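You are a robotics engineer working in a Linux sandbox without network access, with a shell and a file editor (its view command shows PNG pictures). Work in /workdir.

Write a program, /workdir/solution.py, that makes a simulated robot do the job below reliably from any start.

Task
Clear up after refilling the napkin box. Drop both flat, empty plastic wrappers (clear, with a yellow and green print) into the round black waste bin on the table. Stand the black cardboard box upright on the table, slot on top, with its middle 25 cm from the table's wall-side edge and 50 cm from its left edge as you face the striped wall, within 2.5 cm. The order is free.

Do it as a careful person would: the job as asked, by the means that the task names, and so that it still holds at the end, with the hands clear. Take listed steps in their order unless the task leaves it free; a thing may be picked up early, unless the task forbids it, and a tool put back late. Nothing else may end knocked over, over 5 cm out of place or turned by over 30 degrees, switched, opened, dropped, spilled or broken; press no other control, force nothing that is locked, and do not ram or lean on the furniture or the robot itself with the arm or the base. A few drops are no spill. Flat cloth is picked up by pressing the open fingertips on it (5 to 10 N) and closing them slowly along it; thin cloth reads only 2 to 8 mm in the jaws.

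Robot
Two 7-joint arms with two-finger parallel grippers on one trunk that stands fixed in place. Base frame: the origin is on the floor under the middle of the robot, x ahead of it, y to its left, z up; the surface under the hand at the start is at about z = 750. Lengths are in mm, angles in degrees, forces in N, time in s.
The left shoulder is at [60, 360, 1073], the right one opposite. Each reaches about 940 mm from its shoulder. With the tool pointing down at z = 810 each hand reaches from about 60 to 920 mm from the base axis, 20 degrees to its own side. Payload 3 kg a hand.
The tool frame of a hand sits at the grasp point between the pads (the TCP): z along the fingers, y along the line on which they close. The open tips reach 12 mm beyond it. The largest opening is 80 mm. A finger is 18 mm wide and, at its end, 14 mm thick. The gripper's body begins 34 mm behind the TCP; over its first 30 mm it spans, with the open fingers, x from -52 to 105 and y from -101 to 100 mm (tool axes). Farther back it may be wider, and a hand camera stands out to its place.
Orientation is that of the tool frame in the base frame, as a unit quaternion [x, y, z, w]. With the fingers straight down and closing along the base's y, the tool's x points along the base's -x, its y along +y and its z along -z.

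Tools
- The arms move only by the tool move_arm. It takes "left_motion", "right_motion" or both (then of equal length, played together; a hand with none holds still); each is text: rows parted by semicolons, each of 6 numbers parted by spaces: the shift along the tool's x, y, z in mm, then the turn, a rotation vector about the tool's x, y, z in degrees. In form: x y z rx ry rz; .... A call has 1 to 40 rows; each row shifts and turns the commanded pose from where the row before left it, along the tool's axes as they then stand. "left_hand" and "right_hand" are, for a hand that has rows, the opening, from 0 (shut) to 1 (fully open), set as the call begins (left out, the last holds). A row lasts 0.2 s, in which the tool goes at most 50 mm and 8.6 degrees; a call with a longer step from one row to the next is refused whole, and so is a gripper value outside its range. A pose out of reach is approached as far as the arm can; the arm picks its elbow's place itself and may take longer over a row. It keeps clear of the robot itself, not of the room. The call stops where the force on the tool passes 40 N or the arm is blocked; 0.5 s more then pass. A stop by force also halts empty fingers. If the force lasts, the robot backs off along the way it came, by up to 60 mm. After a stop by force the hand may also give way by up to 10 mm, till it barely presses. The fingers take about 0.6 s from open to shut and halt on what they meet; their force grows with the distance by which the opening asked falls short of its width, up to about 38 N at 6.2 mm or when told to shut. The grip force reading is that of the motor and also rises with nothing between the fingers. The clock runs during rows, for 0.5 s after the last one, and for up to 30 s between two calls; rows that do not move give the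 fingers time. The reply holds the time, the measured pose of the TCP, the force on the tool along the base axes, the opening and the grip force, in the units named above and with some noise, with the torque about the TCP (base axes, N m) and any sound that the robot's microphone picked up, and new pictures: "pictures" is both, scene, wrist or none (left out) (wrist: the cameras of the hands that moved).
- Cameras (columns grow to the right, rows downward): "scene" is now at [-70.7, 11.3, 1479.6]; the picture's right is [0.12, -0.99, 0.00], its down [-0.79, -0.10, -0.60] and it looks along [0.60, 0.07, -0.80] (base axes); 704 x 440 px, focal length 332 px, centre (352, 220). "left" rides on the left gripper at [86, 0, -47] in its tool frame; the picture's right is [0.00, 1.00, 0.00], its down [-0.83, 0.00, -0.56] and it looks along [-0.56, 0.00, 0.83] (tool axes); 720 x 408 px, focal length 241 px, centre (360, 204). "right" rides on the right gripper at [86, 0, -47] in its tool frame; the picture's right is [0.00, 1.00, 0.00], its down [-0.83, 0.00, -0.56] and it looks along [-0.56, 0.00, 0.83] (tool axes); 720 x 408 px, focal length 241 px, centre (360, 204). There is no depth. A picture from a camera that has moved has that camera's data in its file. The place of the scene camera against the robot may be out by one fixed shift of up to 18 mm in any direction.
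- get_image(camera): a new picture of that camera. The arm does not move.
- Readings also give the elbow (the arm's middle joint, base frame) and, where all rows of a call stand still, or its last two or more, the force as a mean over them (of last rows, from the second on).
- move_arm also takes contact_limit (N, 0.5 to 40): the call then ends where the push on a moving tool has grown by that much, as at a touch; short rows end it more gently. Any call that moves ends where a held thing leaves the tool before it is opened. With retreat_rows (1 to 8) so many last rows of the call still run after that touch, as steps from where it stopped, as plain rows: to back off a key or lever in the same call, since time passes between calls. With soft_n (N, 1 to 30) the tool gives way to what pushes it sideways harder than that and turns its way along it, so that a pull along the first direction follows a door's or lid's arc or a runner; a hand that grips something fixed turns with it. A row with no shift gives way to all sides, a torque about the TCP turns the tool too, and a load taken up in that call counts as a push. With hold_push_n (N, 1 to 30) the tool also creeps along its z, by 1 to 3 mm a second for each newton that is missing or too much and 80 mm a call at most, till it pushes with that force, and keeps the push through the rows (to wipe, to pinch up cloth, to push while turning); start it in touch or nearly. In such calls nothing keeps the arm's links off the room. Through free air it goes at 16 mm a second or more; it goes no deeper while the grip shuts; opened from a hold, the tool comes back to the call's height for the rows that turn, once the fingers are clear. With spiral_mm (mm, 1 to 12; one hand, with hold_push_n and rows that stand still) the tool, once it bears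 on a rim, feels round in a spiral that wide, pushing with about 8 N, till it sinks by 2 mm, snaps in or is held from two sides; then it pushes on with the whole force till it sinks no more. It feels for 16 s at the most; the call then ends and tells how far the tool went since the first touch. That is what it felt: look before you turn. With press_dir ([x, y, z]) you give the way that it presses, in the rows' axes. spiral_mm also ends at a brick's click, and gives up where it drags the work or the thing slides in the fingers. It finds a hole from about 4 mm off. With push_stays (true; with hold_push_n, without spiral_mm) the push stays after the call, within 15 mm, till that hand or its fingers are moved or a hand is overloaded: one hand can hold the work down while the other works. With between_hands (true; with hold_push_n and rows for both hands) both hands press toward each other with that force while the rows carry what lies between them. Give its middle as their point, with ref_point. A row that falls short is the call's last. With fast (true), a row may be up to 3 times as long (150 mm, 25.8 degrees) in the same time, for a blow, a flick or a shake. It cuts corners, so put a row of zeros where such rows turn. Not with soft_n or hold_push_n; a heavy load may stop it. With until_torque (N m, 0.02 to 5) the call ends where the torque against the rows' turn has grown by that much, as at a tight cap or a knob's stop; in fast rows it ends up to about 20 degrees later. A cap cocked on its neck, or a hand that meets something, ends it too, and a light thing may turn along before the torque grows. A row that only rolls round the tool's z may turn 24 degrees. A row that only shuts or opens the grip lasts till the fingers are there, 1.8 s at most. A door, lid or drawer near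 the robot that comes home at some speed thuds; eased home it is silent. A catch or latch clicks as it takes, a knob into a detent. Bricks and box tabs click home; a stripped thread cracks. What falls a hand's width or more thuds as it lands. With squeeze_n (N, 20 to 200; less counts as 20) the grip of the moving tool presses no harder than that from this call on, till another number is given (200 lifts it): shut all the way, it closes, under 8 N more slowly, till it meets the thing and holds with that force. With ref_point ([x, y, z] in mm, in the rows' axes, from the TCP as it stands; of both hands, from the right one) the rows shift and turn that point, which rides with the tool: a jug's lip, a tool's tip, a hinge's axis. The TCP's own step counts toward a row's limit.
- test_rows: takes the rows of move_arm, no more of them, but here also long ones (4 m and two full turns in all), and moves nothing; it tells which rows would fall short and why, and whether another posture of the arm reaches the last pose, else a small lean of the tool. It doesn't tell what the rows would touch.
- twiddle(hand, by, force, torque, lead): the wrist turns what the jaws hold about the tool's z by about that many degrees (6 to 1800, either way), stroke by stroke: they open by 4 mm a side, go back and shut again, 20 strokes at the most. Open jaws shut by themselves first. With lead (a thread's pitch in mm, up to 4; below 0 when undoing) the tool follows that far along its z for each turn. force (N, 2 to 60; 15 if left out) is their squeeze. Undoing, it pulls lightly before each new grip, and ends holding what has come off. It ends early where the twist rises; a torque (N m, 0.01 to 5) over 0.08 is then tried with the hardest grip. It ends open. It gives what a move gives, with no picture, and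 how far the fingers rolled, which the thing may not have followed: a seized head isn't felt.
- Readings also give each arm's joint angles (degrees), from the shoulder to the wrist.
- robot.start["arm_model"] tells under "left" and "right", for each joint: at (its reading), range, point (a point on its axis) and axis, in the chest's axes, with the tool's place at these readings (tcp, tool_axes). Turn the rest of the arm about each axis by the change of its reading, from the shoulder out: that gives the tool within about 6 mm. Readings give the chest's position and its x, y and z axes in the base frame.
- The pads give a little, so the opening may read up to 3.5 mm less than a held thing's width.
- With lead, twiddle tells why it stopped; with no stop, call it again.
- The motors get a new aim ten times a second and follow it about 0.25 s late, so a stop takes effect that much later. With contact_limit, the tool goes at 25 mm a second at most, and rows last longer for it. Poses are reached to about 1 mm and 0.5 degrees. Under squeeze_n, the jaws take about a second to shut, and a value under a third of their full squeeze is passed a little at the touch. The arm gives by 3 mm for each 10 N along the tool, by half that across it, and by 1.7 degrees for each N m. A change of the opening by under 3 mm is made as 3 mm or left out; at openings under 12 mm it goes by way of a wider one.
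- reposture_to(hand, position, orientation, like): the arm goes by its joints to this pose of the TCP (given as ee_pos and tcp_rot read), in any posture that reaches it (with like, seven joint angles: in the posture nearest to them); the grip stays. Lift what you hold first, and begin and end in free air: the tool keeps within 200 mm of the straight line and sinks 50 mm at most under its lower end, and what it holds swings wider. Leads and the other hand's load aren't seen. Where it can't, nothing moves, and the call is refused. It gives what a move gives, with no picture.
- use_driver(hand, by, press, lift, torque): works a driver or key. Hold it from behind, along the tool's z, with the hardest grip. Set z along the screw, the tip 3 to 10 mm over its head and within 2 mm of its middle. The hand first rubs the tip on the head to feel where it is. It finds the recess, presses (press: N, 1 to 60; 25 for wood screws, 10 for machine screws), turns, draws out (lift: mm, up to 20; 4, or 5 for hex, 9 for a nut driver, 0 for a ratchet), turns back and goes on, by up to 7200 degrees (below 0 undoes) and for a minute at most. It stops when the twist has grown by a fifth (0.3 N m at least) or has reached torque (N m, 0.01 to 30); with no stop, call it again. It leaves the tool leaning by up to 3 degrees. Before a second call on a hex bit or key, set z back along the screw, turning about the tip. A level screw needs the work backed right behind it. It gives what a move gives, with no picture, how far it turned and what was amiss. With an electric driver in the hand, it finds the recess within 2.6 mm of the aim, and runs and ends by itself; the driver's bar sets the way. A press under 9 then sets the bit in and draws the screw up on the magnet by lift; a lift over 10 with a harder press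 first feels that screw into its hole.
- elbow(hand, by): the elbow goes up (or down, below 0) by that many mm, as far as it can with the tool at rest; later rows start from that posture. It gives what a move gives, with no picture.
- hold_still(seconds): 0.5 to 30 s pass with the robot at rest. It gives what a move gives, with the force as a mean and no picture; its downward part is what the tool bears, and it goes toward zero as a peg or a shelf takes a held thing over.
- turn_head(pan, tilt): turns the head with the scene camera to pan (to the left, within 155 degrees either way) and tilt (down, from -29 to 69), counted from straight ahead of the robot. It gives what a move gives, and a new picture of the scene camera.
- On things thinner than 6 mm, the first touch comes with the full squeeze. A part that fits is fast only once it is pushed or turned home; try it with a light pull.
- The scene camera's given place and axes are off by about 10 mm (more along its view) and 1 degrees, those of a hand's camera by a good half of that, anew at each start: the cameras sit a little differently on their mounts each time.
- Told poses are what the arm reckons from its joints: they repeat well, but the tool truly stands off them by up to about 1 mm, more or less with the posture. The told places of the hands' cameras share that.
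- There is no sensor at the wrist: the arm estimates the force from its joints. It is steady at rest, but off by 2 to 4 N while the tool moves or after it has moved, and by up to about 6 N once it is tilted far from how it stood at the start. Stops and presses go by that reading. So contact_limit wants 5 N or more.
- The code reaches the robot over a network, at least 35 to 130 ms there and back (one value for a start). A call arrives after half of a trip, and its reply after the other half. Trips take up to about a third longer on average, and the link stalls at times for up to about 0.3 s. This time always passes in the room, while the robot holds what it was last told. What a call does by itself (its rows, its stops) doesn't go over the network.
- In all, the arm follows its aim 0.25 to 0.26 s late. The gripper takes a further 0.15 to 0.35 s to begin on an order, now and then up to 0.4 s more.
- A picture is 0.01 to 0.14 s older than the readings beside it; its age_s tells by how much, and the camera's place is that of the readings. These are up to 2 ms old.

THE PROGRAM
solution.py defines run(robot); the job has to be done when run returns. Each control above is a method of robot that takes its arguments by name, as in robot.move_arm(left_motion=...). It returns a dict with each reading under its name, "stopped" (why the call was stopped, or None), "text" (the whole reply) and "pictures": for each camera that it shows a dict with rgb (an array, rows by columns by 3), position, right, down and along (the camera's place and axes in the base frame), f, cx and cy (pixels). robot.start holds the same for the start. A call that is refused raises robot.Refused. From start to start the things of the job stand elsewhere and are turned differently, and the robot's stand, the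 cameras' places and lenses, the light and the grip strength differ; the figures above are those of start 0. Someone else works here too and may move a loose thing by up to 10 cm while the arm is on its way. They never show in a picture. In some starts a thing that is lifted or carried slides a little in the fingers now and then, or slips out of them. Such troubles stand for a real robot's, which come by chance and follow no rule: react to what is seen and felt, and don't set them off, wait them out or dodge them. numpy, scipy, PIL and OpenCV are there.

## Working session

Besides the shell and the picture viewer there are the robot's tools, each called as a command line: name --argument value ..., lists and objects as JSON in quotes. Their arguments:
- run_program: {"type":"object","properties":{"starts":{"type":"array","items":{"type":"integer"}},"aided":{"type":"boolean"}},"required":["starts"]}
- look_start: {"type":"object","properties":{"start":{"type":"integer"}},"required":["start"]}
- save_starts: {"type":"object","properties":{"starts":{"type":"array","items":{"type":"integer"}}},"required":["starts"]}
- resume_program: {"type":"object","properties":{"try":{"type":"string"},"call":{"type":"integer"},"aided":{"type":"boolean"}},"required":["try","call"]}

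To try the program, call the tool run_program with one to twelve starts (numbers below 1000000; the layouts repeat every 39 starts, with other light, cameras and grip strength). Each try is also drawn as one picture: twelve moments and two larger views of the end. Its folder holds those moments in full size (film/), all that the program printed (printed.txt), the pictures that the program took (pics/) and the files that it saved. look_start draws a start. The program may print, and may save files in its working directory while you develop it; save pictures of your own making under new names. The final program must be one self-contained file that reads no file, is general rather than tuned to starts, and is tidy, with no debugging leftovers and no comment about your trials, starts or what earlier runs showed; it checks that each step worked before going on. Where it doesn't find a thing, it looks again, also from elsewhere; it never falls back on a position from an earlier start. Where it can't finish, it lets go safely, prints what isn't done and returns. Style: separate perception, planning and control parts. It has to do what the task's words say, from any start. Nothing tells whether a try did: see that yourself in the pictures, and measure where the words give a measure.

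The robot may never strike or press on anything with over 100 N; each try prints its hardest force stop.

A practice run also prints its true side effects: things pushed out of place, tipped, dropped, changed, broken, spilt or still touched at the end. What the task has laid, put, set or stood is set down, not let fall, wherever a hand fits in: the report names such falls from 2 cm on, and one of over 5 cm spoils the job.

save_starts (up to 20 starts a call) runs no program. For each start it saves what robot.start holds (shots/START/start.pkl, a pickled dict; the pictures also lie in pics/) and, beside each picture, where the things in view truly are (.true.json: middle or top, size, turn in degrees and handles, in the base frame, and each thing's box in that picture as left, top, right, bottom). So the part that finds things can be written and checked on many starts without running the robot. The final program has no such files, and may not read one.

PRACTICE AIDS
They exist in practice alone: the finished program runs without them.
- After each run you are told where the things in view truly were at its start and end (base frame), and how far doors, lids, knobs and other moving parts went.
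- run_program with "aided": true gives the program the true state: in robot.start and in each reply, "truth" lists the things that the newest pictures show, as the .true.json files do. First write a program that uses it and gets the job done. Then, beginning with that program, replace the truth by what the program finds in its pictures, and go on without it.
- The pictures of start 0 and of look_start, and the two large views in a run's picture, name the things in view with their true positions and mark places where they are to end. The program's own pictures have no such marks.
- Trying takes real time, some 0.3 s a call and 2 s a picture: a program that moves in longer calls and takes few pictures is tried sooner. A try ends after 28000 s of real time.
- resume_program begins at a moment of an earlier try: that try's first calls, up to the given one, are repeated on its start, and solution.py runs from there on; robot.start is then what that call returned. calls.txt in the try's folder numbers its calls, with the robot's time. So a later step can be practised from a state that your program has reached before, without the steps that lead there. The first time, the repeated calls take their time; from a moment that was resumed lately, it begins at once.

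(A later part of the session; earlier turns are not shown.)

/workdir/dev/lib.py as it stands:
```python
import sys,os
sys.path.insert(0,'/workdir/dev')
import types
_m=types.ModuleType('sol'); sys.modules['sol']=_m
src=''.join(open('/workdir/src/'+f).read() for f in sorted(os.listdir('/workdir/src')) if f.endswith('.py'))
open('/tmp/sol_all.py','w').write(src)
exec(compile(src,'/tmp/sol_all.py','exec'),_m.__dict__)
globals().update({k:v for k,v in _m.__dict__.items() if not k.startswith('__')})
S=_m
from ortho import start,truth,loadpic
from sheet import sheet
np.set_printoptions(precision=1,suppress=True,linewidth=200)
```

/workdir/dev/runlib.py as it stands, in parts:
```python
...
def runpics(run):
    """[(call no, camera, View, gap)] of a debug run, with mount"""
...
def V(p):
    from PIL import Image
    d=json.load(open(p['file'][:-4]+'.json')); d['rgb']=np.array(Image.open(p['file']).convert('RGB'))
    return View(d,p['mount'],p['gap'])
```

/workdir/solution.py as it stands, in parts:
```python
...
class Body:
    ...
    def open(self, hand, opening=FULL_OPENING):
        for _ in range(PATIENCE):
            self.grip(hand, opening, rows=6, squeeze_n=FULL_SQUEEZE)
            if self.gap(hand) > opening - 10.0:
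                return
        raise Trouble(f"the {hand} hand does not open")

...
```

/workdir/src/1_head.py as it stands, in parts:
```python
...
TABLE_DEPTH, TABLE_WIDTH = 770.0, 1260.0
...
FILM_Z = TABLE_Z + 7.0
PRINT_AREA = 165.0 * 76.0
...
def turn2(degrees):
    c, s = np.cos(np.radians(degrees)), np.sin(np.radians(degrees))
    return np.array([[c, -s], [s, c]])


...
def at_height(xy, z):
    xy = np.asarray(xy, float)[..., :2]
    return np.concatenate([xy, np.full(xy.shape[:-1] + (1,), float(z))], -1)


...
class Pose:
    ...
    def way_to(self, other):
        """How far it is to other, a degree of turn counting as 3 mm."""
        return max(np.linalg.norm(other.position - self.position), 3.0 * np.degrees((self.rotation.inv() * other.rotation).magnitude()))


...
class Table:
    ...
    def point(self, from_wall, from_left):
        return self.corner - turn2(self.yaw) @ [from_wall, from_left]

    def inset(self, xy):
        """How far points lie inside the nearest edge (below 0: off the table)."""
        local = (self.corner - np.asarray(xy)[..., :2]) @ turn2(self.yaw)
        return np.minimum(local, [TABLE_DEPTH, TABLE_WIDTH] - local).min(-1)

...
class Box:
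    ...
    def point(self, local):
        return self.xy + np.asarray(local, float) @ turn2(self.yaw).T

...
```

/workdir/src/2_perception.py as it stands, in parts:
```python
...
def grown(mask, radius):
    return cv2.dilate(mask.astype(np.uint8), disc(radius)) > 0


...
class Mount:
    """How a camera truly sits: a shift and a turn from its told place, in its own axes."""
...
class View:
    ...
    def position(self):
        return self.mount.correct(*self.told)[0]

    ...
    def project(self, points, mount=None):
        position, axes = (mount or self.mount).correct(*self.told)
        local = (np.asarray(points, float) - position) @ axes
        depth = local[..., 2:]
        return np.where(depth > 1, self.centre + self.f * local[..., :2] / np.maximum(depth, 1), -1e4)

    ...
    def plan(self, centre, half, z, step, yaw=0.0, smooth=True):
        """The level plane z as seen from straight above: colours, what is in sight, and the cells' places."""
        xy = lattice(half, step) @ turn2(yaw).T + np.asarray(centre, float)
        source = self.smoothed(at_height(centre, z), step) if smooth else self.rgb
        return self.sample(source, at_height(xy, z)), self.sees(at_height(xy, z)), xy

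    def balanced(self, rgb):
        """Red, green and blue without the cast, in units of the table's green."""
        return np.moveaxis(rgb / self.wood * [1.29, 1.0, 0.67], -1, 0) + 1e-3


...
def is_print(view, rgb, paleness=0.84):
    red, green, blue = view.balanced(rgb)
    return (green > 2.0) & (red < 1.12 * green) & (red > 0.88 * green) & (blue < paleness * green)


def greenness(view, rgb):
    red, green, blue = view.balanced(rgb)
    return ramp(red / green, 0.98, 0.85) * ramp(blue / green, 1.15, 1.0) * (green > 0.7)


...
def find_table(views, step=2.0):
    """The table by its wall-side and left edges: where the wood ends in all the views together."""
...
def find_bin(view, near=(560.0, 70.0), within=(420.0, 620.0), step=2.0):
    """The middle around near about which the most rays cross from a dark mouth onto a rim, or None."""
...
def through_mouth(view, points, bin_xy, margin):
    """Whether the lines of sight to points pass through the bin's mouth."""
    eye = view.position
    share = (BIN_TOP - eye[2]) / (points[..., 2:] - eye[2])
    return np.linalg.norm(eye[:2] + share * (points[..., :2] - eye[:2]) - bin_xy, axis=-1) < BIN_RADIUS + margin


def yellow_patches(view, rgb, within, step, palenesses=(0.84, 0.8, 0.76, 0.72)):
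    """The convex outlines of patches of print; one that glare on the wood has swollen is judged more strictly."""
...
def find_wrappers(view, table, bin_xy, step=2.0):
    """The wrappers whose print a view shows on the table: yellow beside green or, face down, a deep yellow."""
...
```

```bash
cd /workdir && ls src && cat src/3*.py
```

```text
1_head.py
2_perception.py
3_planning.py
4_control.py
5_job.py


# ======================================================================================
# Planning
# ======================================================================================

TRAVEL_Z = BIN_TOP + 110.0  # the hand and a hanging wrapper pass over everything
SLOT_Z = BOX_TOP - 2.0      # of the TCP, with the fingertips in the slot
SLOT_PLAY = np.array([3.0, 8.0])  # of the spread fingers, along the slot and across it
HOOK_PULL = 120.0
PINCH_OPENING, FOLD_OPENING = 64.0, 26.0


def block(xs, ys, zs):
    return np.array(list(product(xs, ys, zs)), float)


HAND_BODY = np.vstack([
    block((-52, 0, 35), (-101, -50, 0, 50, 100), (-34, -85, -135)),  # the gripper
    block((70, 105), (-20, 20), (-30, -80)),                         # its camera
    block((-55, 0, 55), (-55, 0, 55), (-190, -270))])                # the wrist
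FINGERS = block((-10, 10), (-56, 56), (TIP_LENGTH, -15))
FINGERTIPS = block((-9, 9), (0,), (TIP_LENGTH,))


def bearing(hand, xy):
    return heading(np.asarray(xy)[:2] - SHOULDERS[hand][:2])


def strain(hand, pose, nearest=290.0):
    """By how much the wrist lies too near to its shoulder or too far from it for an easy posture."""
    axis = pose.rotation.apply([0.0, 0.0, 1.0])
    back = SHOULDERS[hand] - pose.points([0.0, 0.0, -207.0])
    offset = back - axis * (back @ axis)
    span = np.linalg.norm(back - 88.0 * offset / np.linalg.norm(offset))
    return max(nearest - span, span - 685.0, 0.0)


def clearance(points, layout, box_counts=True):
    """The least distance from points to the bin, the flowers and the box."""
    xy, z = points[:, :2], points[:, 2]
    gaps = [np.full(len(z), 200.0)]
    if layout.bin is not None:
        radius = np.interp(z, [TABLE_Z, BIN_TOP - 60.0, BIN_TOP - 40.0], [BIN_FOOT_RADIUS, BIN_RADIUS - 6.0, BIN_RADIUS + 18.0])
        gaps.append(np.maximum(np.linalg.norm(xy - layout.bin, axis=1) - radius, z - BIN_TOP))
    if layout.flowers is not None:
        radius = np.where(z > BOX_TOP + 10.0, FLOWERS_RADIUS, POT_RADIUS)
        gaps.append(np.maximum(np.linalg.norm(xy - layout.flowers, axis=1) - radius, z - FLOWERS_TOP))
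    if layout.box is not None and box_counts:
        gaps.append(np.maximum((np.abs((xy - layout.box.xy) @ turn2(layout.box.yaw)) - BOX_HALF).max(1), z - BOX_TOP))
    return float(np.min(gaps))


def column(pose, top=TRAVEL_Z):
    """The points that the hand passes on its way straight down to pose."""
    points = pose.points(np.vstack([HAND_BODY, FINGERS]))
    return np.vstack([points + [0.0, 0.0, up] for up in np.arange(0.0, max(top - pose.position[2], 1.0), 40.0)])


def viewpoint(hand, target, height, yaw, leans=range(-35, 16, 5), off_axis=22.0):
    """A pose in easy reach from which the hand's camera, that high over target, has it clear of the fingers."""
    def pose_for(lean):
        eye = at_height(target[:2] - turn2(yaw) @ [height * np.tan(np.radians(lean + off_axis)), 0.0], target[2] + height)
        return Pose.down(eye - Pose.down(np.zeros(3), yaw, lean).points(CAMERA_IN_TOOL), yaw, lean)

    return pose_for(min(leans, key=lambda lean: strain(hand, pose_for(lean)) + 0.2 * abs(lean + off_axis - 5.0)))


def watch_pose(bin_xy):
    """Where the right hand has the bin in view and leaves room for the left one."""
    place = np.array([np.clip(bin_xy[0], 400.0, 600.0), bin_xy[1] - 330.0, BIN_TOP + 290.0])
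    return Pose.down(place, heading(bin_xy - place[:2]), 5.0)


def length(route):
    return float(np.linalg.norm(np.diff(route, axis=0), axis=1).sum())


def along(route, spacing=25.0):
    return np.vstack([np.linspace(a, b, 2 + int(distance(a, b) / spacing)) for a, b in zip(route, route[1:])])


def in_the_way(wrapper, box, goal):
    return np.linalg.norm(along([box.xy, goal]) - wrapper.xy, axis=1).min() < 150.0


@dataclass
class SlotHold:
    """A way to slide the box by its slot. Nothing is squeezed, for the card would crack."""
    offset: np.ndarray  # of the TCP from the box's middle, in the box's axes
    turn: float
    lean: float
    entering: float  # the opening on the way in
    sliding: float

    @staticmethod
    def spread(turn):
        """Both fingers in the slot, spread along it: the box follows in any direction."""
        return SlotHold(SLOT_MIDDLE, turn, 0.0, 28.0, 48.0)

    @staticmethod
    def hook(end, side, turn, lean):
        """One finger at an end of the slot: it draws the box that way, out of a tight place."""
        return SlotHold(SLOT_MIDDLE + [22.0 * end, side * (70.0 + TIP_THICKNESS) / 2], turn, lean, 70.0, 70.0)

    def pose(self, box):
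        return Pose.down(at_height(box.point(self.offset), SLOT_Z), box.yaw + self.turn, self.lean)

    def awkwardness(self, box, layout):
        pose = self.pose(box)
        twisted = not -110.0 < wrapped(box.yaw + self.turn - bearing("left", box.xy)) < 95.0
        return (1000.0 * twisted + 8.0 * max(0.0, strain("left", pose) - 48.0) + abs(self.lean)
                + 12.0 * max(0.0, 25.0 - clearance(column(pose), layout, box_counts=False)))


def route_cost(route, hold, box, layout):
    """The length of a route of the box's middle, and more for coming near to things or to an edge."""
    outline = box.point(block((-1, -0.5, 0, 0.5, 1), (-1, 0, 1), (0,))[:, :2] * BOX_HALF)
    load = np.vstack([at_height(outline, BOX_TOP), hold.pose(box).points(HAND_BODY)])
    stops = along(route)
    room = np.array([clearance(load + at_height(stop - box.xy, 0.0), layout, box_counts=False) for stop in stops])
    film = min((np.linalg.norm(stops - wrapper.xy, axis=1).min() for wrapper in layout.wrappers), default=np.inf)
    edge = layout.table.inset(stops)
    strained = max(strain("left", hold.pose(Box(stop, box.yaw))) for stop in stops)
    return (length(route) + 3.0 * np.maximum(0.0, 35.0 - room).sum() + 3.0 * max(0.0, 175.0 - film)
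            + 20.0 * max(0.0, min(edge[0], 90.0) - edge.min()) + 8.0 * max(0.0, strained - 48.0))


def plan_slide_home(box, layout):
    """(cost, hold, route) for sliding box all the way to the goal."""
    goal = layout.table.goal
    cost, hold = min(((hold.awkwardness(box, layout) + hold.awkwardness(Box(goal, box.yaw), layout), hold)
                      for hold in map(SlotHold.spread, (-90.0, 90.0))), key=lambda plan: plan[0])
    middle, across = (box.xy + goal) / 2, turn2(heading(goal - box.xy)) @ [0.0, 1.0]
    bends = [middle + across * out for out in (-200.0, -120.0, -60.0, 60.0, 120.0, 200.0)]
    bends += [np.array([box.xy[0], goal[1]]), np.array([goal[0], box.xy[1]])]
    routes = [[box.xy, goal]] + [[box.xy, bend, goal] for bend in bends]
    return min(((cost + route_cost(route, hold, box, layout), hold, route) for route in routes), key=lambda plan: plan[0])


def plan_slide(layout):
    """The hold and the route of the box's middle: to the goal, or first to where there is room for that."""
    box = layout.box
    plans = [plan_slide_home(box, layout)]
    for end in (1, -1) if plans[0][1].awkwardness(box, layout) > 30.0 else ():
        drawn = Box(box.point([end * HOOK_PULL, 0.0]), box.yaw)
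        hooks = [SlotHold.hook(end, *choice) for choice in product((1, -1), (0.0, 180.0), (0.0, -10.0, -20.0, 10.0))]
        cost, hold = min(((hold.awkwardness(box, layout) + hold.awkwardness(drawn, layout), hold) for hold in hooks),
                         key=lambda plan: plan[0])
        route = [box.xy, drawn.xy]
        onward = plan_slide_home(drawn, layout)[0] - distance(drawn.xy, layout.table.goal) + distance(box.xy, layout.table.goal)
        plans.append((cost + route_cost(route, hold, box, layout) - HOOK_PULL + onward, hold, route))
    _, hold, route = min(plans, key=lambda plan: plan[0])
    if clearance(column(hold.pose(box)), layout, box_counts=False) < -10.0:
        raise Trouble("there is no room for the hand at the box")
    return hold, route


def plan_pinch(wrapper, layout, attempt=0):
    """The pose of the left hand with its fingertips on the wrapper; each attempt takes it another way."""
    aim, plans = wrapper.xy + (0.0, 0.6, 0.3, 1.0)[attempt % 4] * (wrapper.print_xy - wrapper.xy), []
    for offset, turn, lean in product(lattice(45.0, 15.0).reshape(-1, 2), (0, -30, 30, -60, 60, -90), (0, -8, -16, -24, -32, 10)):
        xy = aim + offset
        pose = Pose.down(at_height(xy, TABLE_Z + TIP_LENGTH), bearing("left", xy) + turn, lean)
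        cost = (np.linalg.norm(offset) + abs(lean) + 0.2 * abs(turn + 30.0 * (attempt % 3))
                + strain("left", pose) + 0.7 * strain("left", pose, nearest=335.0))
        plans.append((cost, pose))
    best = (np.inf, None)
    for cost, pose in sorted(plans, key=lambda plan: plan[0]):
        if cost >= min(best[0], 250.0):
            break
        room = min(clearance(column(pose), layout), layout.table.inset(pose.points(FINGERS)).min())
        if room > 5.0:
            best = min(best, (cost + 3.0 * max(0.0, 35.0 - room), pose), key=lambda plan: plan[0])
    if best[1] is None:
        raise Trouble("there is no room for the hand at a wrapper")
    return best[1]


def plan_release(bin_xy, held):
    """The lowest pose over the bin that has the point held (tool frame) over the middle of its mouth."""
    def pose_for(lean):
        pose = Pose.down(np.zeros(3), bearing("left", bin_xy), lean)
        return pose.at(bin_xy - pose.points(held)[:2], BIN_TOP + 20.0 - pose.points(HAND_BODY)[:, 2].min())

    return pose_for(min(range(-20, 61, 5), key=lambda lean: abs(lean) + 2.0 * strain("left", pose_for(lean))))


def plan_sweep(bin_xy, lodged):
    """Poses that take the fingers from beyond a lodged wrapper just over the rim to the middle, and down."""
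    deepest = plan_release(bin_xy, np.zeros(3))
    middle = deepest.raised(BIN_TOP + 12.0 - deepest.points(FINGERS)[:, 2].min())
    return middle.at(bin_xy + turn2(heading(lodged - bin_xy)) @ [BIN_RADIUS + 150.0, 0.0]), middle, deepest


def carry_route(start, end, layout):
    """The poses from start to end, by a bend if that keeps the load from passing over the box or the flowers."""
    def cost(bend):
        route = [start.position[:2], bend, end.position[:2]]
        stops = along(route)
        near = sum(max(0.0, 210.0 - np.linalg.norm(stops - thing, axis=1).min())
                   for thing in (layout.box.xy, layout.flowers) if thing is not None)
        return length(route) + 2.0 * near + 2.0 * max(0.0, 200.0 - layout.table.inset(bend))

    middle = (start.position[:2] + end.position[:2]) / 2
    bend = min((middle + [out, 0.0] for out in np.arange(-200.0, 101.0, 25.0)), key=cost)
    return start.toward(end, 0.5).at(bend, TRAVEL_Z), end


def over(pose, hand="left"):
    """A pose at travel height over pose, drawn in toward the shoulder as far as its reach asks."""
    high = pose.at(z=max(TRAVEL_Z, pose.position[2]))
    inward = turn2(bearing(hand, pose.position)) @ [-10.0, 0.0]
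    return min((high.at(high.position[:2] + k * inward) for k in range(12)), key=lambda p: strain(hand, p) > 15.0)
```

```bash
cd /workdir && cat src/4*.py
```

```text
# ======================================================================================
# Control
# ======================================================================================

GENTLE_SQUEEZE, FULL_SQUEEZE = 20.0, 200.0
FILM_GAP = (0.7, 8.0)  # what the shut jaws read with a fold between them
PATIENCE = 80          # calls without gain before a move that the film holds back is given up


class Body:
    """The robot's controls, in terms of poses in the base frame."""
    MAX_ROWS, MAX_STRIDE, MAX_TURN = 40, 48.0, 8.2
    MIN_PACE, MAX_PACE = 1.5, 30.0
    STILL = np.zeros(6)

    def __init__(self, robot):
        self.robot = robot
        self.reading = robot.start
        self.pace = self.MIN_PACE  # of creep, in mm a row
        self.mounts = {camera: Mount() for camera in ("scene", "left", "right")}

    def pose(self, hand):
        return Pose(np.array(self.reading[f"{hand}_ee_pos"], float), Rotation.from_quat(self.reading[f"{hand}_tcp_rot"]))

    def gap(self, hand):
        return float(self.reading[f"{hand}_finger_gap"])

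    def is_at(self, hand, pose, within):
        return np.linalg.norm(self.pose(hand).position - pose.position) <= within

    def view(self, camera, reading=None):
        """A camera's picture out of a reading, or a new one."""
        picture = (reading or self.robot.get_image(camera=camera))["pictures"][camera]
        return View(picture, self.mounts[camera], None if camera == "scene" else self.gap(camera))

    def turn_head(self, pan, tilt):
        return self.view("scene", self.robot.turn_head(pan=pan, tilt=tilt))

    def _rows(self, hand, poses, stride):
        here, rows = self.pose(hand), []
        for pose in poses:
            shift, turn = pose.position - here.position, (here.rotation.inv() * pose.rotation).as_rotvec(degrees=True)
            count = max(1, int(np.ceil(max(np.linalg.norm(shift) / stride, np.linalg.norm(turn) / self.MAX_TURN))))
            for k in range(count):
                axes = here.rotation * Rotation.from_rotvec(turn * k / count, degrees=True)
                rows.append(np.r_[axes.inv().apply(shift), turn] / count)
            here = pose
        return rows

    def _play(self, hand, rows, opening=None, **options):
        """Runs rows; tells why they were stopped, or None."""
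        if opening is not None:
            options[f"{hand}_hand"] = float(np.clip(opening / FULL_OPENING, 0.0, 1.0))
        for first_row in range(0, len(rows), self.MAX_ROWS):
            text = "; ".join(" ".join(f"{value:.3f}" for value in row) for row in rows[first_row:first_row + self.MAX_ROWS])
            try:
                self.reading = self.robot.move_arm(**{f"{hand}_motion": text}, **options)
            except self.robot.Refused as refusal:
                raise Trouble(f"a move was refused ({refusal})") from refusal
            if self.reading["stopped"]:
                break
        return self.reading["stopped"]

    def move(self, hand, *poses, stride=MAX_STRIDE, rest=0, **options):
        """Goes through poses, stride mm a row, and stands still for rest rows."""
        return self._play(hand, self._rows(hand, poses, stride) + [self.STILL] * rest, **options)

    def grip(self, hand, opening, rows=3, **options):
        return self._play(hand, [self.STILL] * rows, opening, **options)

    def open(self, hand, opening=FULL_OPENING):
        for _ in range(PATIENCE):
            self.grip(hand, opening, rows=6, squeeze_n=FULL_SQUEEZE)
            if self.gap(hand) > opening - 10.0:
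                return
        raise Trouble(f"the {hand} hand does not open")

    def reach(self, hand, *poses, within=15.0, **options):
        """Goes through poses and makes sure that the hand arrives."""
        stopped = self.move(hand, *poses, **options)
        if not stopped and not self.is_at(hand, poses[-1], within):
            stopped = self.move(hand, poses[-1], **options)
        if stopped or not self.is_at(hand, poses[-1], within):
            raise Trouble(f"the {hand} hand did not get to its place ({stopped or 'out of reach'})")

    def travel(self, hand, pose, **options):
        """Goes to pose over the top of everything on the table, and comes to rest there."""
        here = self.pose(hand)
        way = [here.at(z=TRAVEL_Z)] if here.position[2] < TRAVEL_Z - 40.0 else []
        way += [pose.at(z=TRAVEL_Z)] if pose.position[2] < TRAVEL_Z - 40.0 else []
        self.reach(hand, *way, pose, rest=3, **options)

    def feel(self, hand, pose, force=5.0, stride=2.0, **options):
        """Goes slowly toward pose; tells whether a touch ended the move."""
        return bool(self.move(hand, pose, stride=stride, contact_limit=force, **options))

    def creep(self, hand, pose, within=5.0, while_=lambda: True):
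        """Goes to pose no faster than the hand follows, for film can drag on it; tells whether it got there."""
        best, idle = np.inf, 0
        while while_() and idle <= PATIENCE:
            here = self.pose(hand)
            way = here.way_to(pose)
            if way <= within:
                return True
            best, idle = (way, 0) if way < best - 2.0 else (best, idle + 1)
            reach = min(way, self.pace * (6 if self.pace < self.MAX_PACE else 20))
            step = here.toward(pose, reach / way)
            guard = {"contact_limit": 15.0} if self.pace <= 5.0 else {}
            stopped = self.move(hand, step, stride=self.pace, **guard)
            lags = stopped or not self.is_at(hand, step, 3.0 + 0.05 * reach)
            self.pace = self.MIN_PACE if lags else min(2.0 * self.pace, self.MAX_PACE)
        return False

    def tip_height(self, hand):
        return self.pose(hand).points(FINGERTIPS)[:, 2].min() - TABLE_Z

    def touch_down(self, hand, pose):
        """Lowers the fingertips onto the table at pose; tells whether they got there."""
        self.move(hand, pose.raised(24.0), stride=8.0)
        for _ in range(PATIENCE):
            if self.feel(hand, pose.raised(-8.0)) and self.tip_height(hand) < 5.5:
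                break
        return self.tip_height(hand) < 10.0 and self.is_at(hand, pose, 30.0)

    def gather(self, hand, opening, push):
        """Presses the fingertips on the table and closes them along it; tells whether they got to the opening."""
        press = {"hold_push_n": push, "press_dir": self.pose(hand).rotation.inv().apply(DOWN).tolist()}
        self.grip(hand, None, **press)
        self.grip(hand, opening, squeeze_n=GENTLE_SQUEEZE, **press)
        return self.gap(hand) <= opening + 4.0

    def ease_shut(self, hand):
        """Shuts jaws that the film holds back, without pressing; with a fold drawn up they leave the table."""
        best, idle = self.gap(hand), 0
        while self.gap(hand) > FILM_GAP[1] and idle <= PATIENCE:
            folded = self.gap(hand) < FOLD_OPENING + 10.0
            rise = np.clip(11.0 - self.tip_height(hand), 0.0, 6.0) if folded else 0.0
            self.move(hand, self.pose(hand).raised(rise), stride=1.0, rest=15,
                      opening=0.0 if folded else FOLD_OPENING, squeeze_n=GENTLE_SQUEEZE)
            best, idle = (self.gap(hand), 0) if self.gap(hand) < best - 1.0 else (best, idle + 1)
        self.pace = self.MIN_PACE

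    def work_free(self, hand):
        """Takes a hand that is down on the table off it: lets go, then draws it gently straight up."""
        if self.tip_height(hand) < 60.0:
            self.open(hand, PINCH_OPENING)
            if not self.creep(hand, self.pose(hand).at(z=TABLE_Z + 110.0)):
                raise Trouble(f"the {hand} hand is stuck")
```

```bash
cd /workdir && cat src/5*.py
```

```text
# ======================================================================================
# The job
# ======================================================================================

def first(*options):
    """The first of the options that is not None; those that are functions are called in turn."""
    for option in options:
        value = option() if callable(option) else option
        if value is not None:
            return value
    return None


class Lookout:
    """Takes the cameras to where they see the things, and keeps the layout up to date."""
    HEAD_POSES = ((5.0, 50.0), (25.0, 55.0), (-20.0, 50.0), (0.0, 65.0))
    OVERVIEWS = (Pose.down((500.0, 30.0, 1270.0), -10.0, -22.0), Pose.down((600.0, 400.0, 1230.0), 0.0, -22.0))
    TURNED_VIEWS = (Pose.down((600.0, 150.0, 1130.0), -80.0, -15.0), Pose.down((620.0, 330.0, 1130.0), 70.0, -15.0))
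    FURTHER_VIEWS = (Pose.down((730.0, 330.0, 1150.0), 0.0, -10.0), Pose.down((400.0, 500.0, 1230.0), 0.0, -30.0),
                     Pose.down((400.0, 100.0, 1230.0), -30.0, -30.0), Pose.down((640.0, 0.0, 1200.0), -30.0, -5.0))

    def __init__(self, body, layout):
        self.body, self.layout = body, layout
        self.watch_offset = np.zeros(2)  # from what the right camera makes of the bin to what the left one does

    def look_from(self, pose):
        self.body.travel("left", pose, opening=FULL_OPENING, within=40.0)
        return self.body.view("left")

    def post_watch(self):
        """Takes the right hand aside, looking at the bin; the head's camera first tells where that is."""
        if self.layout.bin is None:
            self.layout.bin = first(find_bin(self.body.view("scene")),
                                    *(lambda head=head: find_bin(self.body.turn_head(*head)) for head in self.HEAD_POSES))
        if self.layout.bin is None:
            raise Trouble("the waste bin was not found")
        post = watch_pose(self.layout.bin)
        if self.body.pose("right").way_to(post) > 45.0:
            self.body.travel("right", post, opening=FULL_OPENING)

    def measure_table(self):
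        """Learns how the left camera sits, then where the table's edges are; gives the views taken."""
        views = [self.look_from(pose) for pose in self.OVERVIEWS[:1] + self.TURNED_VIEWS + self.OVERVIEWS[1:]]
        for pose in self.FURTHER_VIEWS + (None,):
            fitted = fit_mount(views)
            if not fitted:
                self.body.mounts["left"].error = np.zeros(6)
            self.layout.table = find_table(views)
            if pose is None or fitted and self.layout.table is not None:
                break
            views.append(self.look_from(pose))
        if self.layout.table is None:
            raise Trouble("the table's edges were not found")
        return views

    def survey(self, wrappers_expected):
        """Renews the layout from the left hand's views, with further ones while something is missing."""
        layout = self.layout
        self.post_watch()
        views = self.measure_table() if layout.table is None else [self.look_from(pose) for pose in self.OVERVIEWS]
        self.place_bin(views[0])
        layout.flowers = first(find_flowers(views[0], layout.table), layout.flowers)
        for pose in self.FURTHER_VIEWS + (None,):
            layout.box = self.box_in(views)
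            layout.wrappers = merged([find_wrappers(view, layout.table, layout.bin) for view in views])
            if pose is None or layout.box is not None and len(layout.wrappers) >= wrappers_expected:
                break
            views.append(self.look_from(pose))
        if layout.box is None:
            raise Trouble("the box was not found")

    def place_bin(self, view):
        watch = self.body.view("right")
        watched = first(find_bin(watch, self.layout.bin, 180.0), lambda: find_bin(watch))
        seen = find_bin(view, self.layout.bin, 180.0) if watched is None else find_bin(view, watched, 40.0)
        if seen is not None and watched is not None:
            self.watch_offset = seen - watched
        self.layout.bin = first(seen, watched, self.layout.bin)

    def bin_shift(self):
        """Renews the bin's place from the right hand's camera; tells how far it is from the last one."""
        before = self.layout.bin
        seen = find_bin(self.body.view("right"), before - self.watch_offset, 150.0)
        if seen is not None:
            self.layout.bin = seen + self.watch_offset
        return distance(self.layout.bin, before)

    def box_in(self, views):
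        """The box, from the view that is the most nearly over it."""
        known = first(self.layout.box, *(lambda view=view: find_box(view) for view in views))
        if known is None:
            return None
        views = sorted(views, key=lambda view: distance(view.position, known.xy))
        return first(*(lambda view=view: find_box(view, known.xy, 30.0, [known.yaw]) for view in views[:2]),
                     *(lambda view=view: find_box(view) for view in views))

    def look_into_bin(self):
        """Tells whether the right hand's camera sees print in the bin, and where on its rim (or None)."""
        if not self.body.is_at("left", self.OVERVIEWS[-1], 40.0):  # out of the right hand's way
            self.body.travel("left", self.OVERVIEWS[-1], within=40.0)
        target, views = at_height(self.layout.bin, BIN_TOP), []
        for side in (-45.0, 45.0):
            self.body.travel("right", viewpoint("right", target + [0.0, side, 0.0], 260.0, 0.0), within=40.0)
            views.append(self.body.view("right"))
        self.post_watch()
        middle = first(find_bin(views[0], self.layout.bin, 40.0), self.layout.bin)
        return any(shows_print_in_bin(view, middle) for view in views), find_lodged(views, middle)


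class Job:
    WRAPPERS = 2
    ROUNDS = 24
    AIM = 10.0  # the box is slid again while it is farther than this from its place

    def __init__(self, robot):
        self.body = Body(robot)
        self.layout = Layout()
        self.lookout = Lookout(self.body, self.layout)
        self.dropped = 0
        self.bin_checked = True
        self.failures = Counter()
        self.slides = 0
        self.sweeps = 0
        self.picked_at = None

    # ---- the box

    def box_error(self):
        return distance(self.layout.box.xy, self.layout.table.goal)

    def hover_over_slot(self):
        """Brings the fingers over the slot, planning anew if the box or the bin has been moved."""
        body, layout = self.body, self.layout
        for _ in range(4):
            hold, route = plan_slide(layout)
            body.travel("left", hold.pose(layout.box).raised(150.0), opening=hold.entering)
            for height in (60.0, None):
                box = find_box(body.view("left"), layout.box.xy, 20.0, [layout.box.yaw])
                if self.lookout.bin_shift() > 20.0 or box is None or not box.is_near(layout.box):
                    break
                layout.box = box
                if height is None:
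                    return hold, [box.xy] + route[1:]
                body.reach("left", hold.pose(box).raised(height), stride=24.0, rest=3)
            target = at_height(layout.box.xy, BOX_TOP)
            view = self.lookout.look_from(viewpoint("left", target, 380.0, bearing("left", target)))
            layout.box = self.lookout.box_in([view])
            if layout.box is None:
                raise Trouble("the box is no longer where it was")
        raise Trouble("the box could not be approached")

    def slide_box(self):
        body, layout = self.body, self.layout
        self.slides += 1
        hold, route = self.hover_over_slot()
        yaw, pose = layout.box.yaw, hold.pose(layout.box)
        body.reach("left", pose.raised(22.0), stride=20.0, within=2.5)
        try:
            if body.feel("left", pose) and body.pose("left").position[2] > SLOT_Z + 4.0:
                raise Trouble("the fingers did not go into the slot")
            if not box_is_at(body.view("left"), layout.box):
                raise Trouble("the box is not round the fingers")
            layout.box = Box(route[-1], yaw)
            body.grip("left", hold.sliding, rows=2)
            body.reach("left", *(hold.pose(Box(xy, yaw)) for xy in route[1:]), stride=14.0, within=4.0)
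            if hold.sliding > hold.entering:
                nudges = [layout.box.point(SLOT_PLAY * way) for way in ((1, 0), (0, 1), (-1, 0), (0, -1), (0, 0))]
                body.reach("left", *(hold.pose(Box(xy, yaw)) for xy in nudges), stride=3.0, within=4.0)
        finally:
            body.grip("left", hold.entering, rows=2)
            body.reach("left", body.pose("left").raised(40.0), stride=10.0)

    # ---- the wrappers

    def hover_over_wrapper(self, wrapper):
        """Brings the open fingers over the wrapper, following it if it has been moved."""
        body, layout = self.body, self.layout
        for look in range(4):
            pose = plan_pinch(wrapper, layout, self.failures["pinch"])
            body.travel("left", pose.raised(150.0), opening=PINCH_OPENING)
            seen = find_wrappers(body.view("left"), layout.table, layout.bin)
            again = min(seen, key=lambda other: distance(other.print_xy, wrapper.print_xy), default=None)
            if again is None or distance(again.print_xy, wrapper.print_xy) > 160.0:
                raise Trouble("a wrapper is no longer where it was")
            if distance(again.print_xy, wrapper.print_xy) < 20.0 + 10.0 * look:
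                return pose, wrapper
            wrapper = again
        raise Trouble("a wrapper could not be approached")

    def pinch(self, pose):
        """Presses the fingertips on the film, draws up a fold, shuts on it clear of the table and lifts it."""
        body, attempt = self.body, self.failures["pinch"]
        self.failures["pinch"] += 1
        body.reach("left", pose.raised(70.0), within=10.0)
        if not body.touch_down("left", pose):
            raise Trouble("the fingertips did not get down on a wrapper")
        if body.gather("left", FOLD_OPENING, push=(4.5, 6.0, 5.0)[attempt % 3]):
            body.feel("left", body.pose("left").raised(6.0), force=15.0)
            body.grip("left", 0.0, squeeze_n=GENTLE_SQUEEZE)
        body.ease_shut("left")
        if not body.creep("left", pose.at(z=TRAVEL_Z), within=30.0, while_=self.holds_film):
            raise Trouble("the fingers did not get hold of a wrapper")
        self.failures["pinch"] = 0
        self.picked_at = pose

    def holds_film(self):
        return FILM_GAP[0] < self.body.gap("left") <= FILM_GAP[1]

    def carry(self, *poses, within=30.0):
        for pose in poses:
            if not self.body.creep("left", pose, within=within, while_=self.holds_film):
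                raise Trouble("the hand did not get over the bin" if self.holds_film() else "a wrapper slipped out of the jaws")

    def carry_to_bin(self, held):
        """Brings the wrapper over the bin's mouth, following the bin if it has been moved."""
        body = self.body
        self.lookout.bin_shift()
        for _ in range(6):
            self.lookout.post_watch()
            release = plan_release(self.layout.bin, held)
            self.carry(body.pose("left").at(z=TRAVEL_Z), *carry_route(body.pose("left"), over(release), self.layout))
            if self.lookout.bin_shift() < 15.0:
                self.carry(release.raised(45.0), within=8.0)
                if self.lookout.bin_shift() < 15.0:
                    return release
        raise Trouble("the bin does not stay in its place")

    def bin_wrapper(self, wrapper):
        body = self.body
        pose, wrapper = self.hover_over_wrapper(wrapper)
        self.pinch(pose)
        self.bin_checked = False
        release = self.carry_to_bin(held=0.8 * pose.rotation.inv().apply(at_height(wrapper.xy - pose.position[:2], 0.0)))
        body.feel("left", release, stride=4.0)
        body.open("left")
        self.dropped += 1
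        body.reach("left", release.raised(45.0), over(release), stride=20.0, within=40.0)

    def sweep_into_bin(self, lodged):
        """Sweeps a wrapper that lies on the rim into the bin's mouth and pokes it down."""
        body = self.body
        self.sweeps += 1
        outside, middle, deepest = plan_sweep(self.layout.bin, lodged)
        body.travel("left", outside, opening=FULL_OPENING, within=40.0)
        if body.feel("left", middle, force=8.0, stride=5.0):
            raise Trouble("the fingers caught on something over the bin")
        body.feel("left", deepest, stride=4.0)
        body.reach("left", deepest.raised(45.0), over(deepest), stride=20.0, within=40.0)

    # ---- the whole

    def open_steps(self):
        """Looks the table over; gives what is left to do, by name, the most pressing first."""
        layout, steps = self.layout, {}
        self.lookout.survey(self.WRAPPERS - self.dropped)
        if not self.bin_checked:
            filled, lodged = self.lookout.look_into_bin()
            if self.dropped and not filled and lodged is None:
                self.dropped = 0
                self.lookout.survey(self.WRAPPERS)
            self.dropped = max(self.dropped, int(filled))
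            self.bin_checked = lodged is None
            if lodged is not None and self.sweeps < 4:
                steps["wrapper on the rim"] = partial(self.sweep_into_bin, lodged)
        blocking = [wrapper for wrapper in layout.wrappers if in_the_way(wrapper, layout.box, layout.table.goal)]
        if blocking:
            steps["wrapper in the way"] = partial(self.bin_wrapper, blocking[0])
        if self.box_error() > (self.AIM if self.slides < 4 else PLACE_TOLERANCE - 7.0):
            steps["box"] = self.slide_box
        for wrapper in sorted(layout.wrappers, key=lambda wrapper: wrapper.xy[0]):
            steps[f"wrapper near {np.round(wrapper.xy, -2)}"] = partial(self.bin_wrapper, wrapper)
        return steps

    def let_go(self):
        """Lays down what the left hand holds and takes it clear."""
        body = self.body
        body.work_free("left")
        if self.holds_film() and self.picked_at is not None:
            body.travel("left", self.picked_at.raised(45.0))
        if body.gap("left") <= FILM_GAP[1]:
            body.open("left")
        here = body.pose("left")
        body.move("left", here.at(z=max(here.position[2], TRAVEL_Z)), stride=24.0)

    def undone(self):
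        layout = self.layout
        if layout.table is None or layout.box is None or self.box_error() > PLACE_TOLERANCE:
            yield "the box is not on its place"
        if layout.wrappers or self.dropped < self.WRAPPERS or not self.bin_checked:
            yield "not both wrappers are known to be in the bin"

    def do(self):
        for _ in range(self.ROUNDS):
            name = "survey"
            try:
                steps = self.open_steps()
                if not steps:
                    break
                name = min(steps, key=lambda name: self.failures[name] // 2)
                steps[name]()
            except Trouble as trouble:
                print(f"Trouble ({name}): {trouble}")
                self.failures[name] += 1
                try:
                    self.let_go()
                except Trouble as worse:
                    print("Giving up:", worse)
                    break
        undone = list(self.undone())
        print("Not done: " + "; ".join(undone) if undone else "Done.")


def run(robot):
    Job(robot).do()
```

```bash
cd /workdir && cat dev/t25.py && ls runs | tail -5 && ls dev && nproc
```

```text
from runlib import *
import sys
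from multiprocessing import Pool
old={'__name__':'sol'}
exec(''.join(open('/tmp/src_v4/'+f).read() for f in sorted(os.listdir('/tmp/src_v4')) if f.endswith('.py')),old)
def one(run):
    if os.path.exists(f'/workdir/runs/{run}/log.txt'):
        log=open(f'/workdir/runs/{run}/log.txt').read()
        m=re.search(r'goal \[\s*([\d.]+)\s+([\d.-]+)\s*\] yaw ([\d.-]+).* bin \[\s*([\d.-]+)\s+([\d.-]+)\s*\]',log)
        gx,gy,yaw,bx,by=map(float,m.groups()); b=np.array([bx,by])
        table=Table(np.array([gx,gy])+turn2(yaw)@[250,500],yaw)
        ps=[p for p in runpics(run) if p['cam']=='left' and p['ctx'] in('survey','measure_table','hover_over_wrapper')]
    else:
        fs=sorted(glob.glob(f'/workdir/runs/{run}/pics/*left.png'),key=lambda f:int(os.path.basename(f).split('_')[0]))[1:]
        ps=[dict(file=f,mount=Mount(),gap=80,n=int(os.path.basename(f).split('_')[0])) for f in fs]
        vs=[V(p) for p in ps[:4]]; table=find_table(vs); b=find_bin(vs[0])
    res=[];N=0
    for p in ps:
        v=V(p); o=old['find_wrappers'](v,table,b); n=find_wrappers(v,table,b); N+=1
        fmt=lambda W:[(*w.xy.round().astype(int).tolist(),round(w.area/PRINT_AREA,1)) for w in W]
        if len(o)!=len(n) or any(min(distance(a.xy,c.xy) for c in n)>2 for a in o):
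            res.append(('%s %d %s | %s'%(run[4:],p['n'],fmt(o),fmt(n))).replace('np.float64',''))
    return N,res
if __name__=='__main__':
    runs=[r for r in sorted(os.listdir('/workdir/runs')) if r[:3] in sys.argv[1:]]
    with Pool(2) as P: R=P.map(one,runs)
    print(sum(r[0] for r in R))
    for r in R:
        for l in r[1]: print(l)
069_start136
069_start137
069_start138
069_start139
069_start140
avgbox.py
base.py
build.sh
lib.py
ortho.py
p0.py
pinches.sh
plog.py
plog.sh
probes.py
res.py
runlib.py
sheet.py
t1.py
t10.py
t11.py
t12.py
t13.py
t14.py
t15.py
t16.py
t17.py
t18.py
t19.py
t2.py
t20.py
t21.py
t22.py
t23.py
t24.py
t25.py
t3.py
t4.py
t5.py
t6.py
t7.py
t8.py
t9.py
tail.py
2
```

```bash
cd /workdir && python3 - <<'E'
import re
p='src/1_head.py'
s=open(p).read()
old='''        return max(np.linalg.norm(other.position - self.position), 3.0 * np.degrees((self.rotation.inv() * other.rotation).magnitude()))
'''
new='''        turn = np.degrees((self.rotation.inv() * other.rotation).magnitude())
        return max(np.linalg.norm(other.position - self.position), 3.0 * turn)
'''
assert old in s
open(p,'w').write(s.replace(old,new))
E
dev/build.sh final; awk 'length>130' solution.py; python3 -m pyflakes solution.py 2>&1 | head; ls runs | grep start117; cat dev/runlib.py | head -50
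```

```text
python3.13: No module named pyflakes
038_start117
from lib import *
import re,glob,json
def runpics(run):
    """[(call no, camera, View, gap)] of a debug run, with mount"""
    log=open(f'/workdir/runs/{run}/log.txt').read().split('\n')
    mount=Mount()
    for l in log:
        m=re.match(r'< measure_table cpu \S+ (\[.*\])',l)
        if m: mount=Mount(eval(m.group(1))); break
    files=sorted(glob.glob(f'/workdir/runs/{run}/pics/*.png'),key=lambda f:int(os.path.basename(f).split('_')[0]))
    files=[f for f in files if not os.path.basename(f).startswith('000')]
    out=[];gap={'left':80,'right':80};k=0;ctx=[];pos={}
    for l in log:
        m=re.match(r'\s+(\d+) t\S+ (\w+) (\[.*?\]) F .* gap (\S+)',l)
        if m: gap[m.group(2)]=float(m.group(4)); pos[m.group(2)]=np.array(eval(m.group(3)))
        if l.startswith('> '): ctx.append(l[2:].strip())
        if l[:2] in('< ','! '): ctx.pop()
        m=re.match(r"\s+(\d+) (get_image|turn_head) (.*)",l)
        if m:
            f=files[k];k+=1; cam=f[:-4].split('_')[-1]
            out.append(dict(n=int(m.group(1)),cam=cam,file=f,gap=gap.get(cam),ctx=ctx[-1] if ctx else '',mount=mount if cam=='left' else Mount(),left=pos.get('left'),lgap=gap['left']))
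    return out
def V(p):
    from PIL import Image
    d=json.load(open(p['file'][:-4]+'.json')); d['rgb']=np.array(Image.open(p['file']).convert('RGB'))
    return View(d,p['mount'],p['gap'])
```

```bash
cd /workdir/dev && cat > t26.py <<'E'
from runlib import *
from PIL import Image
run='038_start117'
print(os.listdir(f'/workdir/runs/{run}'))
if os.path.exists(f'/workdir/runs/{run}/log.txt'):
    log=open(f'/workdir/runs/{run}/log.txt').read()
    m=re.search(r'goal \[\s*([\d.]+)\s+([\d.-]+)\s*\] yaw ([\d.-]+).* bin \[\s*([\d.-]+)\s+([\d.-]+)\s*\]',log)
    gx,gy,yaw,bx,by=map(float,m.groups()); b=np.array([bx,by])
    table=Table(np.array([gx,gy])+turn2(yaw)@[250,500],yaw)
    ps=[p for p in runpics(run) if p['cam']=='left' and p['ctx'] in('survey','measure_table','hover_over_wrapper')]
else:
    fs=sorted(glob.glob(f'/workdir/runs/{run}/pics/*left.png'),key=lambda f:int(os.path.basename(f).split('_')[0]))[1:]
    ps=[dict(file=f,mount=Mount(),gap=80,n=int(os.path.basename(f).split('_')[0])) for f in fs]
    vs=[V(p) for p in ps[:4]]; table=find_table(vs); b=find_bin(vs[0])
print(b, table)
tiles=[]
for p in ps:
    v=V(p); W=find_wrappers(v,table,b)
    print(p['n'],v.position.round(),[(*w.print_xy.round().astype(int).tolist(),round(float(w.area/PRINT_AREA),2)) for w in W])
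    for w in W:
        if w.area<0.3*PRINT_AREA:
            im=v.rgb.astype(np.uint8).copy(); uv=v.project(at_height(w.print_xy,FILM_Z))
            cv2.circle(im,tuple(int(x) for x in uv),18,(255,0,255),1); tiles.append(im)
if tiles: Image.fromarray(np.vstack(tiles[:3])).save('/workdir/view/false117.png')
E
python3 t26.py
```

```text
['log.txt', 'film', 'calls.txt', 'solution.py', 'printed.txt', 'pics', 'film.png']
[ 492. -204.] Table(corner=array([971.8, 701.2]), yaw=0.27)
4 [ 441.   40. 1354.] [(639, 445, 1.16), (368, 387, 0.97)]
6 [ 587.  219. 1205.] [(636, 380, 0.2)]
8 [ 598.  263. 1206.] [(636, 445, 1.12), (364, 380, 1.15)]
10 [ 541.  398. 1314.] [(366, 383, 1.23), (625, 446, 1.32)]
25 [ 439.   42. 1355.] [(639, 445, 1.19), (369, 386, 0.97)]
27 [ 540.  397. 1315.] [(368, 388, 1.39), (634, 442, 1.1)]
30 [311. 414. 998.] [(365, 390, 0.95)]
54 [ 440.   40. 1354.] [(639, 446, 1.19)]
56 [ 539.  398. 1314.] [(634, 442, 1.1), (877, -260, 0.14)]
64 [512. 427. 967.] [(640, 441, 1.09)]
79 [ 442.   38. 1354.] [(635, 445, 1.26)]
81 [ 542.  398. 1315.] [(636, 445, 1.08), (887, -259, 0.2)]
84 [537. 475. 967.] [(637, 442, 1.03)]
110 [ 439.   38. 1354.] []
112 [ 540.  400. 1313.] []
```

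View /workdir/view/false117.png

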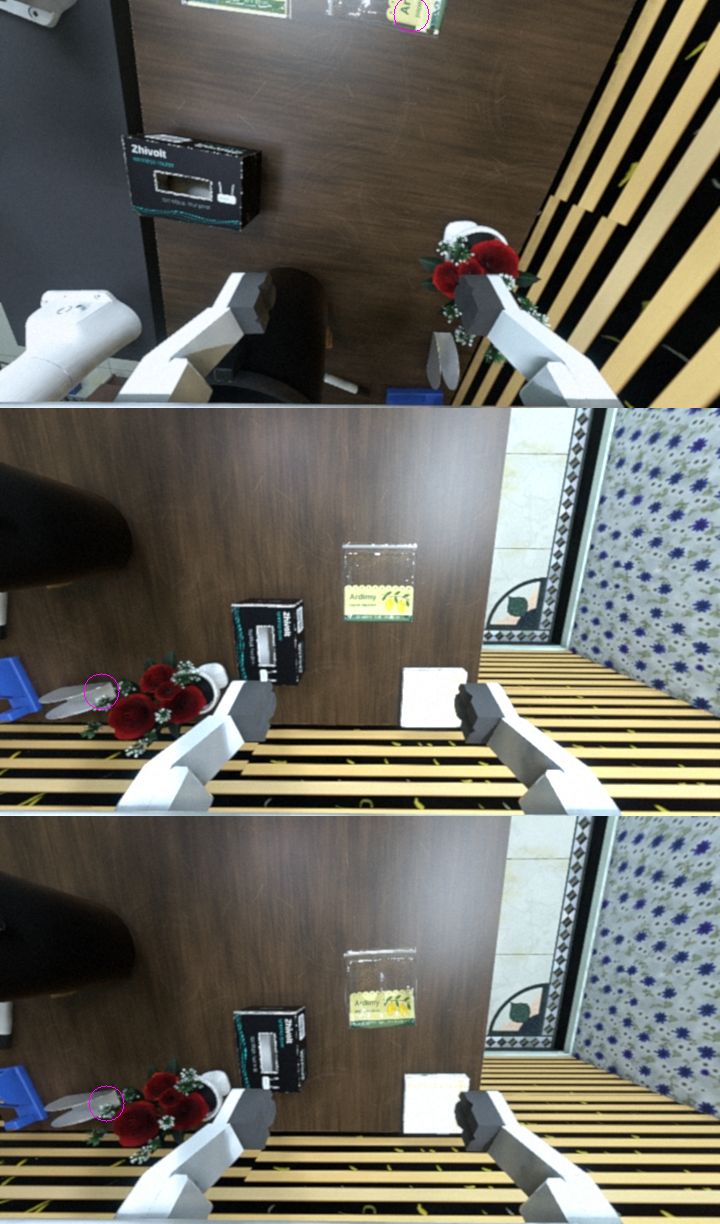

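```bash
cd /workdir/dev && cat > t27.py <<'E'
from runlib import *
import sys,pickle
from multiprocessing import Pool
def one(run):
  try:
    if os.path.exists(f'/workdir/runs/{run}/log.txt'):
        log=open(f'/workdir/runs/{run}/log.txt').read()
        m=re.search(r'goal \[\s*([\d.]+)\s+([\d.-]+)\s*\] yaw ([\d.-]+).* bin \[\s*([\d.-]+)\s+([\d.-]+)\s*\]',log)
        gx,gy,yaw,bx,by=map(float,m.groups()); b=np.array([bx,by])
        table=Table(np.array([gx,gy])+turn2(yaw)@[250,500],yaw)
        ps=[p for p in runpics(run) if p['cam']=='left' and p['ctx'] in('survey','measure_table','hover_over_wrapper')]
    else:
        fs=sorted(glob.glob(f'/workdir/runs/{run}/pics/*left.png'),key=lambda f:int(os.path.basename(f).split('_')[0]))[1:]
        ps=[dict(file=f,mount=Mount(),gap=80,n=int(os.path.basename(f).split('_')[0])) for f in fs]
        vs=[V(p) for p in ps[:4]]; table=find_table(vs); b=find_bin(vs[0])
    res=[];step=2.0
    for p in ps:
        view=V(p)
        rgb, seen, xy = view.plan(table.point(TABLE_DEPTH / 2, TABLE_WIDTH / 2),(TABLE_DEPTH / 2 + 30.0, TABLE_WIDTH / 2 + 30.0), FILM_Z, step, table.yaw)
        seen &= ~through_mouth(view, at_height(xy, FILM_Z), b, 30.0)
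        green = greenness(view, rgb) * seen * step ** 2
        for patch in yellow_patches(view, rgb, seen & (table.inset(xy) > 10.0), step):
            around, area = grown(patch, 18.0 / step), patch.sum() * step ** 2
            r,g,bl=view.balanced(rgb[patch])
            res.append((run[4:],p['n'],*xy[patch].mean(0).round(),area/PRINT_AREA,green[around].sum(),
                *[is_print(view,rgb[patch],q).mean() for q in (0.84,0.8,0.76,0.72)],np.median(g),p['file'],view.position[2]))
    return res
  except Exception as e:
    print(run,repr(e)); return []
if __name__=='__main__':
    runs=[r for r in sorted(os.listdir('/workdir/runs')) if r[:3] in sys.argv[1:]]
    with Pool(2) as P: R=sum(P.map(one,runs),[])
    pickle.dump(R,open('/tmp/patches.pkl','wb')); print(len(R))
E
ls ../runs | cut -c1-3 | uniq -c | awk '$1>=4{printf "%s:%s ",$2,$1}'; time python3 t27.py 037 038 039 040 069
```

```text
004:6 005:6 009:8 014:7 015:4 016:12 017:6 024:4 028:12 032:8 036:12 037:4 038:12 051:12 053:12 054:12 055:12 066:6 067:10 069:12 039_start115 AttributeError("'NoneType' object has no attribute 'groups'")
040_start115 AttributeError("'NoneType' object has no attribute 'groups'")
566
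real	0m47.875s
user	1m26.543s
sys	0m4.334s
```

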